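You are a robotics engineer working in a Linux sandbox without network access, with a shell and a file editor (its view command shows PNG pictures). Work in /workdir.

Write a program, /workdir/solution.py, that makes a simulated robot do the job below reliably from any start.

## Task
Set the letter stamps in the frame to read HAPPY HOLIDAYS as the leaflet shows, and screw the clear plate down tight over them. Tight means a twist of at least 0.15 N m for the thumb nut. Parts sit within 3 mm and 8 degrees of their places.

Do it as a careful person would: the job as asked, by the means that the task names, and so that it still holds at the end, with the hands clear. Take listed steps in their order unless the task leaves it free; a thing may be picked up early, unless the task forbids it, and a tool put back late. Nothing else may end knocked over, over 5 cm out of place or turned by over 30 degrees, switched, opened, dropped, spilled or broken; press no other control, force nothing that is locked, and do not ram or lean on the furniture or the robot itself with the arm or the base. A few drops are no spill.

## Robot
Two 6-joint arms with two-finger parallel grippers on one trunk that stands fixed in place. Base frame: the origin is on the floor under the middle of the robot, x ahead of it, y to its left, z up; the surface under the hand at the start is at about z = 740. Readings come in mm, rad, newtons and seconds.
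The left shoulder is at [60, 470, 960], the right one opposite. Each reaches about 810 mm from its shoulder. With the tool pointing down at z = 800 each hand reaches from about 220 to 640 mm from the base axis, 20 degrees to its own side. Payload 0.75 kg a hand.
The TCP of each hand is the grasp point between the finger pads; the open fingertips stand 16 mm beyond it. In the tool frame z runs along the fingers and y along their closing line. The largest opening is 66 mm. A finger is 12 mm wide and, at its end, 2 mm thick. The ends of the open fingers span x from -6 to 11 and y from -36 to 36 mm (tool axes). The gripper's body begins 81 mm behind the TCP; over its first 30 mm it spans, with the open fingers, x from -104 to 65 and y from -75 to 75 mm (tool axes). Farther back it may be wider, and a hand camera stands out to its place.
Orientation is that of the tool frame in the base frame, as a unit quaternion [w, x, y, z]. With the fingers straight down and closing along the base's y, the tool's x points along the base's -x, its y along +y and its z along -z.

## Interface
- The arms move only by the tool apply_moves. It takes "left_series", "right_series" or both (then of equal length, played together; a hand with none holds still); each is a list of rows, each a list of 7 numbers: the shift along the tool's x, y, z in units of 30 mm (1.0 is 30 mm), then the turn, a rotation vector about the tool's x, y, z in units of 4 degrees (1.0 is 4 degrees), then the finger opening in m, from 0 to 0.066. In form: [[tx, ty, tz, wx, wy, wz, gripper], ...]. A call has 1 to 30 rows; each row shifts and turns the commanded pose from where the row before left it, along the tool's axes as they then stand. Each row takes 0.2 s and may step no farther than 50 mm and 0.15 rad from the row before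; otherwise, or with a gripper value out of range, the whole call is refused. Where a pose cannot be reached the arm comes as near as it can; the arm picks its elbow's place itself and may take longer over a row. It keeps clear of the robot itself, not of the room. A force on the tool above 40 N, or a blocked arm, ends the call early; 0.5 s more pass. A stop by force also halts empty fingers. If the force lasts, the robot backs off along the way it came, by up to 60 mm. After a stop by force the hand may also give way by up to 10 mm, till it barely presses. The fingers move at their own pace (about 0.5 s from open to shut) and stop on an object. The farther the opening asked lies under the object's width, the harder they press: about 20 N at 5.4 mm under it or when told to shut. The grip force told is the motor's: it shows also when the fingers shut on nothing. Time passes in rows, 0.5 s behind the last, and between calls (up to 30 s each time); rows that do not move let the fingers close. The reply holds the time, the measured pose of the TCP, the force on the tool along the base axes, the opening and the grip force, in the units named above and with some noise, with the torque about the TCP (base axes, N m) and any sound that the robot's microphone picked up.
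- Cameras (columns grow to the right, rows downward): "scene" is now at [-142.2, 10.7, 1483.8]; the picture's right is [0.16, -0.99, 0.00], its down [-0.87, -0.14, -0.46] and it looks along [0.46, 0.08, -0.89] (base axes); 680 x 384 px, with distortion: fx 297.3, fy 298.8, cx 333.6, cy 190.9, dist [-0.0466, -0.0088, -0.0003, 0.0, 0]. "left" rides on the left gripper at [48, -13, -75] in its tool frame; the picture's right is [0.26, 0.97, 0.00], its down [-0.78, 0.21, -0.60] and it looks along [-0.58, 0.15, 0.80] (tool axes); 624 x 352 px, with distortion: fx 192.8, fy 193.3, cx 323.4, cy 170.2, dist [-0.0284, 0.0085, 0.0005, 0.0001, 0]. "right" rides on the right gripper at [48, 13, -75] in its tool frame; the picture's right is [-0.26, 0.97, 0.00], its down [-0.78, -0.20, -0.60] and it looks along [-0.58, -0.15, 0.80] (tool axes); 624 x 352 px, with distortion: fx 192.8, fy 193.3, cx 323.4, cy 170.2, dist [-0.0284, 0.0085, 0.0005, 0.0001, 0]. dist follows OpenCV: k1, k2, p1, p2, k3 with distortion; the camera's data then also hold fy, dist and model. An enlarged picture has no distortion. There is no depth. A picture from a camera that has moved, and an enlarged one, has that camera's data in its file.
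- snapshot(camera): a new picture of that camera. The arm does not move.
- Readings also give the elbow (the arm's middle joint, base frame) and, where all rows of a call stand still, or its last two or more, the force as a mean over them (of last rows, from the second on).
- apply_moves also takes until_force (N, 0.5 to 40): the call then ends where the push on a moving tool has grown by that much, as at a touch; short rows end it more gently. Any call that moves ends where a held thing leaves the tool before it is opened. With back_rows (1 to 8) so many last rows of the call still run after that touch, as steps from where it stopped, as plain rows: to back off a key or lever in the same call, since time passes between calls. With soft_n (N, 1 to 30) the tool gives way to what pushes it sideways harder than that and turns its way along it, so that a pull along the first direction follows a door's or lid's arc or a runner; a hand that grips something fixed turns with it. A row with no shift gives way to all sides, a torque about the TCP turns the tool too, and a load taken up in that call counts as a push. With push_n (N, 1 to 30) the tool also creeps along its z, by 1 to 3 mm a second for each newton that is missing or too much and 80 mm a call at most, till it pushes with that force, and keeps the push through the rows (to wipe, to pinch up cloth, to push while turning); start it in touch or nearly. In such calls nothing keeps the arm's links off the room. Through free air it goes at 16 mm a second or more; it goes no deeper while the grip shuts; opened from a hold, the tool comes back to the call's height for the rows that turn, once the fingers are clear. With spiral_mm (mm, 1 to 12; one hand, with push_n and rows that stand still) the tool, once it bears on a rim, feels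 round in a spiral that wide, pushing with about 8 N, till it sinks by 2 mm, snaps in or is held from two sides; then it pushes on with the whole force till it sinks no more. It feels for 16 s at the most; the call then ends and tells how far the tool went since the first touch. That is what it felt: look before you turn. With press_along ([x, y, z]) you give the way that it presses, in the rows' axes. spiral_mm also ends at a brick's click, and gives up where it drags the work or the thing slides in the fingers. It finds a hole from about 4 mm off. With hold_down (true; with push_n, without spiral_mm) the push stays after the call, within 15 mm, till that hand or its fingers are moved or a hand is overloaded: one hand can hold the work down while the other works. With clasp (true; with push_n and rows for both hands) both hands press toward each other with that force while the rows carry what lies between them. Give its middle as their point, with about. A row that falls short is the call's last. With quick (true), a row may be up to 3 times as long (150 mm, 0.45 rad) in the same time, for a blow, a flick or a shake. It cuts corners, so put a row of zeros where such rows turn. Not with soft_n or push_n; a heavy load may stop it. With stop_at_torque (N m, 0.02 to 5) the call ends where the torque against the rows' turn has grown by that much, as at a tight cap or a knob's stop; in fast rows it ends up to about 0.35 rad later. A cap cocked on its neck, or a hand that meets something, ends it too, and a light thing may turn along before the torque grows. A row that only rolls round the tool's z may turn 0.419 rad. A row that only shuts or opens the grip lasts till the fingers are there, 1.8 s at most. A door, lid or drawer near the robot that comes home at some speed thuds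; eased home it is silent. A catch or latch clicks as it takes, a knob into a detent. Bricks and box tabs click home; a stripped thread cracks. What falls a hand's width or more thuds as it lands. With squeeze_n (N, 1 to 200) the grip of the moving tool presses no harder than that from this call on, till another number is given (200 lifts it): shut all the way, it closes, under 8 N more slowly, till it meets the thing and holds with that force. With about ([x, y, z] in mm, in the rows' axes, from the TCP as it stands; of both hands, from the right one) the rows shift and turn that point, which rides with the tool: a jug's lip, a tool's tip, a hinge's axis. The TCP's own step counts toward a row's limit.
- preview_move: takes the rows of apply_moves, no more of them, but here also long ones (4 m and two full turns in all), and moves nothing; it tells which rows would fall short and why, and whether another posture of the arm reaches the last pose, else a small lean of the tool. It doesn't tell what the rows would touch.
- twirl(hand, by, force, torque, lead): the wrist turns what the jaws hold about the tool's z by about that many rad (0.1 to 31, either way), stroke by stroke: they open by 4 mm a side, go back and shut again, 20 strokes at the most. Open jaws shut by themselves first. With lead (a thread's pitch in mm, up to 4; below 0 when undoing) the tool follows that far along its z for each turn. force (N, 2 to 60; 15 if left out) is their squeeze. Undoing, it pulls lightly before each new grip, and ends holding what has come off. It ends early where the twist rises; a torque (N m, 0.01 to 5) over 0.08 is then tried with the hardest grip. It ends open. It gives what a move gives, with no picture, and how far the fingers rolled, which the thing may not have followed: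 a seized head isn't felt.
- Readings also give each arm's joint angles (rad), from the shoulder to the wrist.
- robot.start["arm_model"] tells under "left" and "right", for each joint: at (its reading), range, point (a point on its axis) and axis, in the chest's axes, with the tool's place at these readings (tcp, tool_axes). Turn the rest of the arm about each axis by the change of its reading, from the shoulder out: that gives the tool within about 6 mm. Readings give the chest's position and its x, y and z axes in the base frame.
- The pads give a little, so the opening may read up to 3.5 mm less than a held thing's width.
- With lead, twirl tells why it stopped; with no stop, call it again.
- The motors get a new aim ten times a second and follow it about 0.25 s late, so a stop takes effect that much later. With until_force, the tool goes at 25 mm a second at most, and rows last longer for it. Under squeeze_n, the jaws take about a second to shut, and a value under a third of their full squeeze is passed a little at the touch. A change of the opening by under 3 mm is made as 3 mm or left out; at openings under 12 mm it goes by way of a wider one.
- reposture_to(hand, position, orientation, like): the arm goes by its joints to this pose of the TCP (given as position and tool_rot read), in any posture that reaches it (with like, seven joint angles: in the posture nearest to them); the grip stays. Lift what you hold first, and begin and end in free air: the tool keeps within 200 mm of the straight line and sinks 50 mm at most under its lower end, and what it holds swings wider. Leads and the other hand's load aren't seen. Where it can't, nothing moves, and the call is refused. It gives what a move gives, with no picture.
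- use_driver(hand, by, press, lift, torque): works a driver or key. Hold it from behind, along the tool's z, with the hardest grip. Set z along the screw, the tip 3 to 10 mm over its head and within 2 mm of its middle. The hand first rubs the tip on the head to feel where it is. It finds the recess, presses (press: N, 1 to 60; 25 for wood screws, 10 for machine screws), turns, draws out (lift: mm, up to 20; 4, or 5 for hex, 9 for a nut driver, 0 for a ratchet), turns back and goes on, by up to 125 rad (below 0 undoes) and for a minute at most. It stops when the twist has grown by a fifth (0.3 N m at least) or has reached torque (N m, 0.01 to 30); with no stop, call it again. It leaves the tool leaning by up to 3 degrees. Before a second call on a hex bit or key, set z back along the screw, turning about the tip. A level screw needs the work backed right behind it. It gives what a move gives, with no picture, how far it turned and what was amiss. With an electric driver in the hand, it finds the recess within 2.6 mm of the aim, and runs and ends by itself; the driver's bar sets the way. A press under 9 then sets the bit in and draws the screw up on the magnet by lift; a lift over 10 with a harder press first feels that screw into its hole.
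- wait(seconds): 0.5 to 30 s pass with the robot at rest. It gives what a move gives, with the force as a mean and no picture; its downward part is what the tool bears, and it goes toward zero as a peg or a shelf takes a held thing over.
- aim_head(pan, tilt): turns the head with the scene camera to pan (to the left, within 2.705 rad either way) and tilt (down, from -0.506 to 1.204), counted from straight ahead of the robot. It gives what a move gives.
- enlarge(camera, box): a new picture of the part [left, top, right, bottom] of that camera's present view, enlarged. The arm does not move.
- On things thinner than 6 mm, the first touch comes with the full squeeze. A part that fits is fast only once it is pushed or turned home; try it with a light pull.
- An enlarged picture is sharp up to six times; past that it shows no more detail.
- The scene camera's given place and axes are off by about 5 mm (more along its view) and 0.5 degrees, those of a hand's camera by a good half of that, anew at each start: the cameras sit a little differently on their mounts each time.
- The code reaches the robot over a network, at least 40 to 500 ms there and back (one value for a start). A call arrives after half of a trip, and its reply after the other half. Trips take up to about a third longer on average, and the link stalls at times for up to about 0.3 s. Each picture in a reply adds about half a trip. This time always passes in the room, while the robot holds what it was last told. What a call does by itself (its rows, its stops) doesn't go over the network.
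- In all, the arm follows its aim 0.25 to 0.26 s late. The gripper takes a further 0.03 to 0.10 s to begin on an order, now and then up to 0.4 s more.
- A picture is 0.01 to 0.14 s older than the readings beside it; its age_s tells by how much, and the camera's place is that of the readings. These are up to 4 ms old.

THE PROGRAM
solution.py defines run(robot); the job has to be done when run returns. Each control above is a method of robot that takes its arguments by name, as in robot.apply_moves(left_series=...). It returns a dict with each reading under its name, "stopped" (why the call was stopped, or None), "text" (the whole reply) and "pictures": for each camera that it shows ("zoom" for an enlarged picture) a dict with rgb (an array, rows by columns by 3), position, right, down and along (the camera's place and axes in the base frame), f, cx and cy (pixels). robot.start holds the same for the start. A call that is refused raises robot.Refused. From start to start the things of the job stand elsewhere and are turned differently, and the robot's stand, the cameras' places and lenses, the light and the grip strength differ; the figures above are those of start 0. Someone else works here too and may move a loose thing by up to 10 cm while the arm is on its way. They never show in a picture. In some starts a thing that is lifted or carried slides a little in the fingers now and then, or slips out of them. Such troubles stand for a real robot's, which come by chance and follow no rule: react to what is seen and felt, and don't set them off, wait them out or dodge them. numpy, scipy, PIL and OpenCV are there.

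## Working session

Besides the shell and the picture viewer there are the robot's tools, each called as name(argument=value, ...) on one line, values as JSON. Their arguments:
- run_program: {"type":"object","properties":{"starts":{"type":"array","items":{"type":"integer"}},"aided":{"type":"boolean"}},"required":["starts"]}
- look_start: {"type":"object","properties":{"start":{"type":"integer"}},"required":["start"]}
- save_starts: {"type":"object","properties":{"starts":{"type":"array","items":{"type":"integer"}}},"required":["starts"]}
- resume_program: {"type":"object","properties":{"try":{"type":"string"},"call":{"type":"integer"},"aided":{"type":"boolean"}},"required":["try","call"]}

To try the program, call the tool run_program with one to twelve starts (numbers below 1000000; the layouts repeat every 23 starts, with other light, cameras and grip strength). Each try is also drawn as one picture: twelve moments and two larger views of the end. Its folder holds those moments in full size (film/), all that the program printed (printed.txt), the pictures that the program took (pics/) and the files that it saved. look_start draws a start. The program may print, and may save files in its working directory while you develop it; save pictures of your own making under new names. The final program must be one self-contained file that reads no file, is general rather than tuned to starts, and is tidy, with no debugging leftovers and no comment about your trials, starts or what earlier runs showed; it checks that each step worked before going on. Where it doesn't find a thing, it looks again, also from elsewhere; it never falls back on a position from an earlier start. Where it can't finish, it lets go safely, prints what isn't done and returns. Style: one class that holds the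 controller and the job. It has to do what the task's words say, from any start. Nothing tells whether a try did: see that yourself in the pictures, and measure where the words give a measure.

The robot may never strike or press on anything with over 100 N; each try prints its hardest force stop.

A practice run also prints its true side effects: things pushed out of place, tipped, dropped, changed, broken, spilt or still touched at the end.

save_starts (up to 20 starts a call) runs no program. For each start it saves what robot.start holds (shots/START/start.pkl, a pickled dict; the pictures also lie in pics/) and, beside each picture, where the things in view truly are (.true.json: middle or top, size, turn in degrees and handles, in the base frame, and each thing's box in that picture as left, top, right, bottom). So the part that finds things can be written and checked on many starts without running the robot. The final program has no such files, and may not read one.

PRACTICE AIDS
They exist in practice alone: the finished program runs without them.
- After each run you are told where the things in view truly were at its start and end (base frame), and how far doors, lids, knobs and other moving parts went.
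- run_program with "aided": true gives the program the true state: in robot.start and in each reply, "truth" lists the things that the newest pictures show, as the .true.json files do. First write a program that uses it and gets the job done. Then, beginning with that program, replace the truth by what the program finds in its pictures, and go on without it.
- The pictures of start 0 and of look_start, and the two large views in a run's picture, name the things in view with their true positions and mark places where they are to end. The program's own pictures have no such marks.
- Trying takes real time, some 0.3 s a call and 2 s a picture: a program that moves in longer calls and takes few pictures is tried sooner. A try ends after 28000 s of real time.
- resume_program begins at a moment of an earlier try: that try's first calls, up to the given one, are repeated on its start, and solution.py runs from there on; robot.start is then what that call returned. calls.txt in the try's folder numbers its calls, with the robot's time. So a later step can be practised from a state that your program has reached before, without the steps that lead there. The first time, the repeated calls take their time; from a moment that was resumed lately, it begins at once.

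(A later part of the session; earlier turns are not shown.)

run_program(starts=[207,210,213,214,215,216])

```text
start 207: the program ran to its end; ended at 1839 s after 911 calls; force stops 0; side effects: none; picture: runs/043_start207/film.png
truly, at the start (base frame, mm): stamp frame middle [495.0, -1.0, 764.0], turned 164.0 degrees; red letter stamp middle [661.0, 150.0, 755.0], turned 31.0 degrees; red letter stamp middle [600.0, 304.0, 764.0], turned -90.0 degrees; blue letter stamp middle [600.0, 256.0, 764.0], turned -90.0 degrees; green letter stamp middle [386.0, 215.0, 755.0], turned -171.0 degrees; green letter stamp middle [679.0, 273.0, 755.0], turned 100.0 degrees; yellow letter stamp middle [550.0, 304.0, 764.0], turned -90.0 degrees; purple letter stamp middle [550.0, 256.0, 764.0], turned -90.0 degrees; orange letter stamp middle [668.0, 379.0, 755.0], turned -149.0 degrees; pink letter stamp middle [432.0, 238.0, 755.0], turned -82.0 degrees; pink letter stamp middle [500.0, 304.0, 764.0], turned -90.0 degrees; teal letter stamp middle [500.0, 256.0, 764.0], turned -90.0 degrees; brown letter stamp middle [438.0, 325.0, 755.0], turned -163.0 degrees; brown letter stamp middle [271.0, -247.0, 755.0], turned 67.0 degrees; clear keeper plate middle [562.0, -254.0, 774.0], turned -89.0 degrees; thumb nut middle [374.0, -160.0, 747.0], turned 15.0 degrees
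truly, at the end (base frame, mm): stamp frame middle [336.0, 57.0, 764.0], turned 99.0 degrees; red letter stamp middle [350.0, 91.0, 757.0], turned 99.0 degrees; red letter stamp middle [320.0, 33.0, 757.0], turned 99.0 degrees; blue letter stamp middle [353.0, 71.0, 757.0], turned 99.0 degrees; green letter stamp middle [323.0, 13.0, 757.0], turned 100.0 degrees; green letter stamp middle [367.0, -12.0, 757.0], turned 99.0 degrees; yellow letter stamp middle [357.0, 50.0, 757.0], turned -80.0 degrees; purple letter stamp middle [360.0, 30.0, 757.0], turned 99.0 degrees; orange letter stamp middle [364.0, 9.0, 757.0], turned 99.0 degrees; pink letter stamp middle [316.0, 54.0, 757.0], turned 100.0 degrees; pink letter stamp middle [313.0, 75.0, 757.0], turned 99.0 degrees; teal letter stamp middle [343.0, 133.0, 757.0], turned 99.0 degrees; brown letter stamp middle [309.0, 95.0, 757.0], turned 99.0 degrees; brown letter stamp middle [346.0, 112.0, 757.0], turned 99.0 degrees; clear keeper plate middle [336.0, 58.0, 786.0], turned -81.0 degrees; thumb nut middle [352.0, -41.0, 784.0], turned -147.0 degrees
Done. Twist on the nuts: 0.30 N m, 0.23 N m

start 210: the program ran to its end; ended at 1784 s after 928 calls; force stops 0; side effects: none; picture: runs/043_start210/film.png
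truly, at the start (base frame, mm): stamp frame middle [494.0, 45.0, 764.0], turned 6.0 degrees; red letter stamp middle [449.0, 237.0, 755.0], turned 7.0 degrees; red letter stamp middle [600.0, 304.0, 764.0], turned -90.0 degrees; blue letter stamp middle [600.0, 256.0, 764.0], turned -90.0 degrees; green letter stamp middle [474.0, 131.0, 755.0], turned 46.0 degrees; green letter stamp middle [439.0, 303.0, 755.0], turned 57.0 degrees; yellow letter stamp middle [550.0, 304.0, 764.0], turned -90.0 degrees; purple letter stamp middle [550.0, 256.0, 764.0], turned -90.0 degrees; orange letter stamp middle [559.0, -45.0, 755.0], turned -104.0 degrees; pink letter stamp middle [344.0, 216.0, 755.0], turned -111.0 degrees; pink letter stamp middle [500.0, 304.0, 764.0], turned -90.0 degrees; teal letter stamp middle [500.0, 256.0, 764.0], turned -90.0 degrees; brown letter stamp middle [330.0, 129.0, 755.0], turned -99.0 degrees; brown letter stamp middle [681.0, -301.0, 755.0], turned -10.0 degrees; clear keeper plate middle [580.0, -240.0, 774.0], turned -90.0 degrees; thumb nut middle [427.0, -311.0, 747.0], turned -12.0 degrees
truly, at the end (base frame, mm): stamp frame middle [329.0, 47.0, 764.0], turned 85.0 degrees; red letter stamp middle [352.0, 76.0, 757.0], turned 85.0 degrees; red letter stamp middle [308.0, 28.0, 757.0], turned 85.0 degrees; blue letter stamp middle [351.0, 55.0, 757.0], turned 85.0 degrees; green letter stamp middle [306.0, 7.0, 757.0], turned 85.0 degrees; green letter stamp middle [343.0, -28.0, 757.0], turned 85.0 degrees; yellow letter stamp middle [348.0, 34.0, 757.0], turned -95.0 degrees; purple letter stamp middle [347.0, 14.0, 757.0], turned 85.0 degrees; orange letter stamp middle [344.0, -7.0, 757.0], turned -95.0 degrees; pink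 letter stamp middle [310.0, 49.0, 757.0], turned 85.0 degrees; pink letter stamp middle [312.0, 69.0, 757.0], turned 85.0 degrees; teal letter stamp middle [356.0, 118.0, 757.0], turned 85.0 degrees; brown letter stamp middle [354.0, 97.0, 757.0], turned 85.0 degrees; brown letter stamp middle [313.0, 90.0, 757.0], turned 85.0 degrees; clear keeper plate middle [330.0, 48.0, 786.0], turned -95.0 degrees; thumb nut middle [321.0, -53.0, 784.0], turned -133.0 degrees
Done. Twist on the nuts: 0.28 N m, 0.23 N m

start 213: the program ran to its end; ended at 1568 s after 849 calls; force stops 0; side effects: none; picture: runs/043_start213/film.png
truly, at the start (base frame, mm): stamp frame middle [498.0, 35.0, 764.0], turned 170.0 degrees; red letter stamp middle [594.0, 449.0, 755.0], turned 32.0 degrees; red letter stamp middle [600.0, 304.0, 764.0], turned -90.0 degrees; blue letter stamp middle [600.0, 256.0, 764.0], turned -90.0 degrees; green letter stamp middle [417.0, 321.0, 755.0], turned 75.0 degrees; green letter stamp middle [394.0, 151.0, 755.0], turned 56.0 degrees; yellow letter stamp middle [550.0, 304.0, 764.0], turned -90.0 degrees; purple letter stamp middle [550.0, 256.0, 764.0], turned -90.0 degrees; orange letter stamp middle [540.0, 431.0, 755.0], turned 66.0 degrees; pink letter stamp middle [733.0, 333.0, 755.0], turned 120.0 degrees; pink letter stamp middle [500.0, 304.0, 764.0], turned -90.0 degrees; teal letter stamp middle [500.0, 256.0, 764.0], turned -90.0 degrees; brown letter stamp middle [767.0, 406.0, 755.0], turned 51.0 degrees; brown letter stamp middle [493.0, -58.0, 755.0], turned 156.0 degrees; clear keeper plate middle [607.0, -233.0, 774.0], turned -97.0 degrees; thumb nut middle [387.0, -319.0, 747.0], turned -100.0 degrees
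truly, at the end (base frame, mm): stamp frame middle [344.0, 42.0, 764.0], turned 89.0 degrees; red letter stamp middle [364.0, 73.0, 757.0], turned 89.0 degrees; red letter stamp middle [323.0, 21.0, 757.0], turned 90.0 degrees; blue letter stamp middle [364.0, 52.0, 757.0], turned 90.0 degrees; green letter stamp middle [363.0, -31.0, 757.0], turned 89.0 degrees; green letter stamp middle [323.0, 0.0, 757.0], turned 89.0 degrees; yellow letter stamp middle [363.0, 32.0, 757.0], turned 89.0 degrees; purple letter stamp middle [363.0, 11.0, 757.0], turned 90.0 degrees; orange letter stamp middle [363.0, -11.0, 757.0], turned 90.0 degrees; pink letter stamp middle [324.0, 63.0, 757.0], turned 89.0 degrees; pink letter stamp middle [323.0, 42.0, 757.0], turned 90.0 degrees; teal letter stamp middle [364.0, 115.0, 757.0], turned 89.0 degrees; brown letter stamp middle [364.0, 94.0, 757.0], turned 89.0 degrees; brown letter stamp middle [324.0, 84.0, 757.0], turned 90.0 degrees; clear keeper plate middle [344.0, 43.0, 786.0], turned -90.0 degrees; thumb nut middle [343.0, -58.0, 784.0], turned 37.0 degrees
Done. Twist on the nuts: 0.24 N m, 0.28 N m

start 214: the program ran to its end; ended at 1469 s after 774 calls; force stops 0; side effects: none; picture: runs/043_start214/film.png
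truly, at the start (base frame, mm): stamp frame middle [539.0, 75.0, 764.0], turned -90.0 degrees; red letter stamp middle [423.0, 269.0, 755.0], turned -24.0 degrees; red letter stamp middle [600.0, 354.0, 764.0], turned -90.0 degrees; blue letter stamp middle [600.0, 306.0, 764.0], turned -90.0 degrees; green letter stamp middle [409.0, 510.0, 755.0], turned 21.0 degrees; green letter stamp middle [388.0, 369.0, 755.0], turned -39.0 degrees; yellow letter stamp middle [550.0, 354.0, 764.0], turned -90.0 degrees; purple letter stamp middle [550.0, 306.0, 764.0], turned -90.0 degrees; orange letter stamp middle [412.0, -29.0, 755.0], turned -47.0 degrees; pink letter stamp middle [617.0, 73.0, 755.0], turned -135.0 degrees; pink letter stamp middle [500.0, 354.0, 764.0], turned -90.0 degrees; teal letter stamp middle [500.0, 306.0, 764.0], turned -90.0 degrees; brown letter stamp middle [497.0, 468.0, 755.0], turned -93.0 degrees; brown letter stamp middle [382.0, -297.0, 755.0], turned -104.0 degrees; clear keeper plate middle [563.0, -192.0, 774.0], turned -98.0 degrees; thumb nut middle [391.0, -178.0, 747.0], turned -162.0 degrees
truly, at the end (base frame, mm): stamp frame middle [347.0, 53.0, 764.0], turned -87.0 degrees; red letter stamp middle [329.0, 20.0, 757.0], turned -87.0 degrees; red letter stamp middle [365.0, 75.0, 757.0], turned -86.0 degrees; blue letter stamp middle [328.0, 42.0, 757.0], turned -87.0 degrees; green letter stamp middle [322.0, 125.0, 757.0], turned -87.0 degrees; green letter stamp middle [364.0, 96.0, 757.0], turned -87.0 degrees; yellow letter stamp middle [326.0, 62.0, 757.0], turned 93.0 degrees; purple letter stamp middle [325.0, 83.0, 757.0], turned -87.0 degrees; orange letter stamp middle [324.0, 104.0, 757.0], turned 93.0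 degrees; pink letter stamp middle [366.0, 55.0, 757.0], turned -87.0 degrees; teal letter stamp middle [331.0, -21.0, 757.0], turned -87.0 degrees; brown letter stamp middle [369.0, 12.0, 757.0], turned -87.0 degrees; brown letter stamp middle [330.0, 0.0, 757.0], turned -87.0 degrees; clear keeper plate middle [346.0, 53.0, 786.0], turned -87.0 degrees; thumb nut middle [340.0, 153.0, 784.0], turned 175.0 degrees; thumb nut middle [353.0, -47.0, 784.0], turned 69.0 degrees
Done. Twist on the nuts: 0.23 N m, 0.23 N m

start 215: the program ran to its end; ended at 1688 s after 864 calls; force stops 0; side effects: none; picture: runs/043_start215/film.png
truly, at the start (base frame, mm): stamp frame middle [545.0, 15.0, 764.0], turned -1.0 degrees; red letter stamp middle [412.0, 94.0, 755.0], turned 165.0 degrees; red letter stamp middle [600.0, 304.0, 764.0], turned -90.0 degrees; blue letter stamp middle [600.0, 256.0, 764.0], turned -90.0 degrees; green letter stamp middle [313.0, 215.0, 755.0], turned -94.0 degrees; green letter stamp middle [392.0, 416.0, 755.0], turned -171.0 degrees; yellow letter stamp middle [550.0, 304.0, 764.0], turned -90.0 degrees; purple letter stamp middle [550.0, 256.0, 764.0], turned -90.0 degrees; orange letter stamp middle [518.0, 131.0, 755.0], turned 144.0 degrees; pink letter stamp middle [640.0, 314.0, 755.0], turned 119.0 degrees; pink letter stamp middle [500.0, 304.0, 764.0], turned -90.0 degrees; teal letter stamp middle [500.0, 256.0, 764.0], turned -90.0 degrees; brown letter stamp middle [662.0, 150.0, 755.0], turned 139.0 degrees; brown letter stamp middle [423.0, -277.0, 755.0], turned 25.0 degrees; clear keeper plate middle [591.0, -263.0, 774.0], turned -94.0 degrees; thumb nut middle [394.0, -164.0, 747.0], turned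 100.0 degrees
truly, at the end (base frame, mm): stamp frame middle [344.0, 34.0, 764.0], turned 86.0 degrees; red letter stamp middle [366.0, 64.0, 757.0], turned 86.0 degrees; red letter stamp middle [323.0, 15.0, 757.0], turned 86.0 degrees; blue letter stamp middle [365.0, 43.0, 757.0], turned 86.0 degrees; green letter stamp middle [322.0, -6.0, 757.0], turned 86.0 degrees; green letter stamp middle [360.0, -40.0, 757.0], turned 86.0 degrees; yellow letter stamp middle [364.0, 23.0, 757.0], turned 86.0 degrees; purple letter stamp middle [362.0, 2.0, 757.0], turned 86.0 degrees; orange letter stamp middle [361.0, -19.0, 757.0], turned 87.0 degrees; pink letter stamp middle [326.0, 56.0, 757.0], turned 86.0 degrees; pink letter stamp middle [325.0, 36.0, 757.0], turned 86.0 degrees; teal letter stamp middle [369.0, 106.0, 757.0], turned 86.0 degrees; brown letter stamp middle [368.0, 85.0, 757.0], turned 86.0 degrees; brown letter stamp middle [327.0, 77.0, 757.0], turned 86.0 degrees; clear keeper plate middle [345.0, 35.0, 786.0], turned 86.0 degrees; thumb nut middle [338.0, -65.0, 784.0], turned -12.0 degrees
Done. Twist on the nuts: 0.23 N m, 0.24 N m

start 216: the program ran to its end; ended at 1809 s after 825 calls; force stops 0; side effects: none; picture: runs/043_start216/film.png
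truly, at the start (base frame, mm): stamp frame middle [494.0, 119.0, 764.0], turned -109.0 degrees; red letter stamp middle [460.0, 565.0, 755.0], turned -85.0 degrees; red letter stamp middle [600.0, 404.0, 764.0], turned -90.0 degrees; blue letter stamp middle [600.0, 356.0, 764.0], turned -90.0 degrees; green letter stamp middle [617.0, 127.0, 755.0], turned -71.0 degrees; green letter stamp middle [358.0, 519.0, 755.0], turned 20.0 degrees; yellow letter stamp middle [550.0, 404.0, 764.0], turned -90.0 degrees; purple letter stamp middle [550.0, 356.0, 764.0], turned -90.0 degrees; orange letter stamp middle [685.0, 390.0, 755.0], turned -12.0 degrees; pink letter stamp middle [382.0, 367.0, 755.0], turned -173.0 degrees; pink letter stamp middle [500.0, 404.0, 764.0], turned -90.0 degrees; teal letter stamp middle [500.0, 356.0, 764.0], turned -90.0 degrees; brown letter stamp middle [606.0, 230.0, 755.0], turned 24.0 degrees; brown letter stamp middle [583.0, -321.0, 755.0], turned 64.0 degrees; clear keeper plate middle [576.0, -137.0, 774.0], turned -88.0 degrees; thumb nut middle [670.0, -157.0, 747.0], turned -163.0 degrees
truly, at the end (base frame, mm): stamp frame middle [331.0, 61.0, 764.0], turned -100.0 degrees; red letter stamp middle [306.0, 33.0, 757.0], turned -100.0 degrees; red letter stamp middle [355.0, 78.0, 757.0], turned -100.0 degrees; blue letter stamp middle [310.0, 54.0, 757.0], turned -100.0 degrees; green letter stamp middle [324.0, 136.0, 757.0], turned -100.0 degrees; green letter stamp middle [359.0, 98.0, 757.0], turned -100.0 degrees; yellow letter stamp middle [313.0, 75.0, 757.0], turned 80.0 degrees; purple letter stamp middle [317.0, 95.0, 757.0], turned -100.0 degrees; orange letter stamp middle [321.0, 116.0, 757.0], turned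 79.0 degrees; pink letter stamp middle [347.0, 37.0, 757.0], turned -100.0 degrees; pink letter stamp middle [351.0, 58.0, 757.0], turned -100.0 degrees; teal letter stamp middle [299.0, -8.0, 757.0], turned -100.0 degrees; brown letter stamp middle [303.0, 13.0, 757.0], turned -100.0 degrees; brown letter stamp middle [343.0, 16.0, 757.0], turned -100.0 degrees; clear keeper plate middle [330.0, 60.0, 786.0], turned -100.0 degrees; thumb nut middle [314.0, -38.0, 784.0], turned 126.0 degrees
Done. Twist on the nuts: 0.24 N m, 0.31 N m
```

```bash
cd /workdir; cp dev/sol_safe2.py solution.py; cat > tools/tb.sh <<'E'
#!/bin/bash
for d in /workdir/runs/$1_start*; do echo "== $(basename $d)"; grep -n "!!!" $d/log.txt | grep -v "slipped out" | cut -c1-90 | awk '{k=$0; sub(/^[0-9]+:\[[0-9]+ [0-9]+s\]/,"",k); if(k==p){n++}else{if(n)print "   x"n+1; print; n=0}; p=k} END{if(n)print "   x"n+1}' | head -${2:-25}; done
E
chmod +x tools/tb.sh; tools/tb.sh 043
```

```text
== 043_start207
409:[416 856s] !!! DROPPING stamp Y [272.1, -247.9, 797.3] y66.6 t1.8
424:[441 907s] !!! DROPPING stamp Y [399.9, -165.1, 804.5] y-133.5 t71.4
529:[543 1109s] !!! DROPPING clear plate [338.3, 58.8, 823.0] y98.8 t0.3
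550:[574 1177s] !!! DROPPING thumb nut [363.9, -68.0, 830.7] y-82.3 t0.3
568:[602 1228s] !!! DROPPING thumb nut [355.9, -39.5, 801.5] y-51.3 t0.2
659:[713 1442s] !!! DROPPING thumb nut [359.5, 140.6, 843.5] y65.1 t0.1
670:[730 1471s] !!! TROUBLE it is not where it was
   x2
711:[789 1588s] !!! DROPPING thumb nut [301.7, 329.5, 784.6] y-75.3 t0.1
== 043_start210
57:[88 184s] !!! TROUBLE it is not where it was
171:[212 431s] !!! DROPPING stamp P [481.7, 269.4, 835.3] y-68.9 t0.5
393:[461 916s] !!! DROPPING stamp I [346.0, 38.8, 784.3] y83.7 t0.5
508:[563 1102s] !!! DROPPING stamp S [425.1, 178.2, 835.5] y2.4 t0.7
536:[611 1194s] !!! DROPPING stamp S [350.7, 167.5, 846.5] y0.8 t0.2
635:[709 1350s] !!! DROPPING thumb nut [392.4, -163.4, 798.1] y21.1 t0.8
== 043_start213
255:[253 493s] !!! DROPPING stamp Y [338.9, 67.7, 843.9] y92.7 t5.7
276:[279 554s] !!! DROPPING stamp Y [372.2, 83.8, 829.3] y7.5 t89.6
494:[470 911s] !!! TROUBLE it does not go down
676:[614 1140s] !!! DROPPING thumb nut [397.8, -270.6, 789.6] y-7.8 t0.6
703:[646 1186s] !!! DROPPING thumb nut [348.6, -59.0, 800.2] y179.6 t1.6
== 043_start214
65:[100 214s] !!! TROUBLE it is not where it was
78:[122 275s] !!! DROPPING stamp O [391.7, 29.6, 783.5] y169.7 t87.1
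93:[148 324s] !!! DROPPING stamp O [385.6, 71.5, 804.0] y-53.6 t47.7
244:[305 609s] !!! DROPPING stamp P [368.7, 38.4, 772.9] y-86.7 t0.1
487:[502 953s] !!! DROPPING stamp S [332.3, -17.6, 799.7] y-86.3 t0.2
534:[547 1021s] !!! DROPPING clear plate [347.3, 57.0, 809.7] y93.4 t0.1
== 043_start215
103:[150 335s] !!! DROPPING stamp H [333.7, 93.4, 830.5] y3.4 t1.1
112:[167 362s] !!! TROUBLE it is not where it was
180:[239 500s] !!! DROPPING stamp A [321.9, 21.1, 783.4] y85.0 t0.1
224:[294 603s] !!! TROUBLE the fingers are held up
546:[572 1123s] !!! DROPPING clear plate [405.9, -2.2, 840.0] y-59.4 t2.0
573:[605 1198s] !!! TROUBLE it does not go down
703:[746 1483s] !!! DROPPING thumb nut [354.8, 134.5, 836.4] y-155.0 t0.0
== 043_start216
119:[145 333s] !!! TROUBLE it does not go down
290:[294 648s] !!! DROPPING stamp L [559.3, 353.0, 802.7] y-90.3 t3.1
505:[453 965s] !!! DROPPING clear plate [563.5, -114.9, 810.6] y91.0 t0.8
529:[486 1024s] !!! DROPPING clear plate [338.0, 59.6, 792.1] y82.4 t0.2
530:[488 1028s] !!! TROUBLE dropped but still held
657:[617 1325s] !!! DROPPING thumb nut [372.4, -37.6, 825.8] y-31.0 t6.7
666:[634 1356s] !!! TROUBLE it is not where it was
677:[653 1400s] !!! DROPPING thumb nut [390.5, -104.5, 781.5] y5.3 t179.6
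```

```bash
cd /workdir && cmp solution.py dev/job.py && cmp solution.py dev/sol_safe2.py && echo same && python3 tools/tidy.py; wc -l solution.py; grep -n "open(\|pickle\|truth\|np.load\|imread\|imwrite" solution.py | head; grep -n "^class \|^def \|^import \|^from " solution.py; ls -d */ | head -80
```

```text
same
long []
fields never read {'clear'}
[]
1699 solution.py
5:from contextlib import suppress
6:from types import SimpleNamespace as Bag
8:import cv2
9:import numpy as np
10:from numpy.linalg import inv, norm
11:from scipy.optimize import least_squares
12:from scipy.spatial import ConvexHull
13:from scipy.spatial.transform import Rotation
78:def shift(x=0.0, y=0.0, z=0.0):
85:def turn(axis, angle):
93:def from_vector(vector):
100:def to_vector(pose):
106:def apply(pose, points):
110:def heading(pose):
114:def apart(a, b):
120:def wrap(angle, period=2 * np.pi):
124:def ring(radius, z, x=0.0, corners=16):
129:def oblong(length, width, z, x=0.0, y=0.0, cut=0.0):
136:def solid(*rings, crease=0.5):
151:def block(length, width, low, high, x=0.0, y=0.0, cut=0.0, bevel=0.0):
156:def shape(solids, marks, spacing, **traits):
177:class StampSetter:
1698:def run(robot):
dev/
pics/
runs/
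shots/
start0/
tools/
view/
```

```bash
cd /workdir && grep -n "clear=\|\.clear\b" solution.py | head; sed -n 1,76p solution.py
```

```text
524:                     clear=[block(226, 66, -18, -13)], colour=(0.42, 0.38, 0.4), rests=[shift(z=18)], period=np.pi,
535:                     clear=[solid(ring(5.5, 14, x), ring(5.5, 30.5, x)) for x in STUDS], rests=[shift(z=17.5)],
1190:    def stops(self, thing, rests, places, keep_clear=(), room=15):
1417:    def aside_poses(self, part, keep_clear=()):
1420:    def set_aside(self, part, keep_clear=()):
"""Set letter stamps to HAPPY HOLIDAYS in their frame and screw the clear plate down over them.

Lengths are in mm and angles in rad; a pose is a 4 x 4 matrix in the base frame.
"""
from contextlib import suppress
from types import SimpleNamespace as Bag

import cv2
import numpy as np
from numpy.linalg import inv, norm
from scipy.optimize import least_squares
from scipy.spatial import ConvexHull
from scipy.spatial.transform import Rotation

DEG = np.pi / 180
# The table: its top, how far it surely reaches to each side, and its far end.
TABLE, TABLE_SIDE, TABLE_END = 740.0, 590.0, 900.0

# Head colour (log red/green, log yellow/blue, brightness against the table), ink (1 white, -1 black)
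# and outline (tenths of a mm) of each letter.
LETTERS = {
    "H": ((-0.40, 0.11, 0.5), 1, "-46,54 -46,-54 -23,-54 -23,-8 23,-8 23,-54 46,-54 46,54 23,54 23,11 -23,11 -23,54"),
    "A": ((1.00, 0.42, 0.5), 1, "-13,54 -52,-54 -29,-54 -20,-27 20,-27 29,-54 52,-54 13,54 | 0,36 15,-9 -15,-9"),
    "P": ((0.40, 0.07, 0.8), -1, "-43,54 -43,-54 -21,-54 -21,-16 15,-15 29,-9 38,0 43,12 43,27 38,40 26,50 10,54"
                                 " | -21,36 3,37 16,33 22,22 19,8 7,1 -21,1"),
    "Y": ((0.36, 0.42, 0.45), 1, "-48,54 -11,-10 -11,-54 11,-54 11,-10 48,54 25,54 0,9 -25,54"),
    "O": ((0.58, 0.75, 0.7), 1, "0,55 24,51 42,38 51,20 54,0 51,-20 42,-38 24,-51 0,-55 -24,-51 -42,-38 -51,-20 -54,0"
                                " -51,20 -42,38 -24,51 | 0,37 17,32 27,21 31,0 27,-21 17,-32 0,-37 -17,-32 -27,-21"
                                " -31,0 -27,21 -17,32"),
    "L": ((0.34, -0.30, 0.7), 1, "-40,54 -40,-54 40,-54 40,-36 -17,-36 -17,54"),
    "I": ((0.24, 0.98, 0.8), -1, "-11,54 -11,-54 11,-54 11,54"),
    "D": ((-0.17, -0.42, 0.6), 1, "-47,54 -47,-54 4,-54 30,-44 42,-28 48,-4 45,20 37,36 24,47 5,54"
                                  " | -25,36 -3,36 16,27 25,6 23,-15 14,-29 -3,-36 -25,-36"),
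    "S": ((-0.37, -0.14, 0.8), -1, "-22,51 -36,42 -41,23 -34,5 18,-12 24,-23 16,-36 -6,-38 -19,-34 -25,-23 -45,-26"
                                   " -35,-45 -16,-53 10,-54 30,-49 42,-37 45,-20 35,0 -14,15 -21,27 -1,39 15,35 21,26"
                                   " 42,29 32,47 4,55"),
}
POCKETS = [(letter, (i - (len(word) - 1) / 2) * 21.0, y)
           for word, y in (("HAPPY", 20.0), ("HOLIDAYS", -20.0)) for i, letter in enumerate(word)]
STUDS = (-100.0, 100.0)

# Joints from the waist to the wrist's roll: the range that is used, and how far their readings are off as a rule.
JOINT_LOW = np.array([-2.0, -2.9, 0.24, -1.7, 0.16, -2.95])
JOINT_HIGH = np.array([2.0, -0.175, 2.8, 1.7, 2.1, 2.95])
JOINT_ERROR = np.array([0.9, 0.4, 0.5, 2.5, 1.5, 2.0]) * DEG
FOLDED = np.array([0.1, -1.7, 1.9, 0.0, 1.37, 0.0])

# How far a command has to lead each joint, and how sure that is before it is learnt. The rows are for sag and for
# friction, and for the growth of each with the load.
DRAG = np.array([[0, -24, -7, 0, 0, 0], [3, 21, 8, 3.5, 4, 3.5], [0, -25, -8, 10, -6, 0], [0, 18, 4, 0, 0, 0]]) / 1000
DRAG_DOUBT = np.array([[1, 5, 5, 2, 2, 1], [1, 4, 3, 2, 2, 1], [0, 8, 8, 4, 4, 0], [0, 8, 5, 0, 0, 0]]) / 1000

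# How far a fitted pose may stray from its guess, as shifts and turns in the base axes.
LEVEL = np.array([10, 10, 0.3, 0.001, 0.001, 0.2])
FLAT = np.array([10, 10, 4, 0.004, 0.004, 0.2])
RESTING = np.array([10, 10, 5, 0.05, 0.05, 0.2])
FREE = np.array([10, 10, 10, 0.1, 0.1, 0.2])

# The map of heights: its corner, its cell, the robot's stand, and the room beside the table, which the hands keep out of.
MAP_CORNER, MAP_CELL, MAP_SHAPE = np.array([0.0, -900.0]), 1.5, (700, 1200)
STAND_FRONT, STAND_TOP = 190.0, 845.0
ROOM_START, ROOM_SIDE, ROOM_TOP = 470.0, 635.0, 1300.0

# Where the frame is worked on, in reach of both hands from straight above, and where parts are set down on their way.
WORK_PLACE = np.array([340.0, 45.0])
STOP_PLACES = np.array([(250, 0), (420, 70), (420, 0), (340, 260), (340, -200)])
ASIDE_PLACES = np.array([(300, 330), (300, -280)])
SEEK_PLACES = np.array([(x, y) for x in (320, 580) for y in (-420, -140, 140, 420)])
HOVER = 35.0
STEEPEST = 56 * DEG
REGRASP_COST = 5.0

# The height of a nut that is run down on the plate, the twist in N m that makes it tight, and the wrist's own friction.
NUT_HOME = 786.3
TIGHT, WRIST_FRICTION = 0.15, 0.06
```

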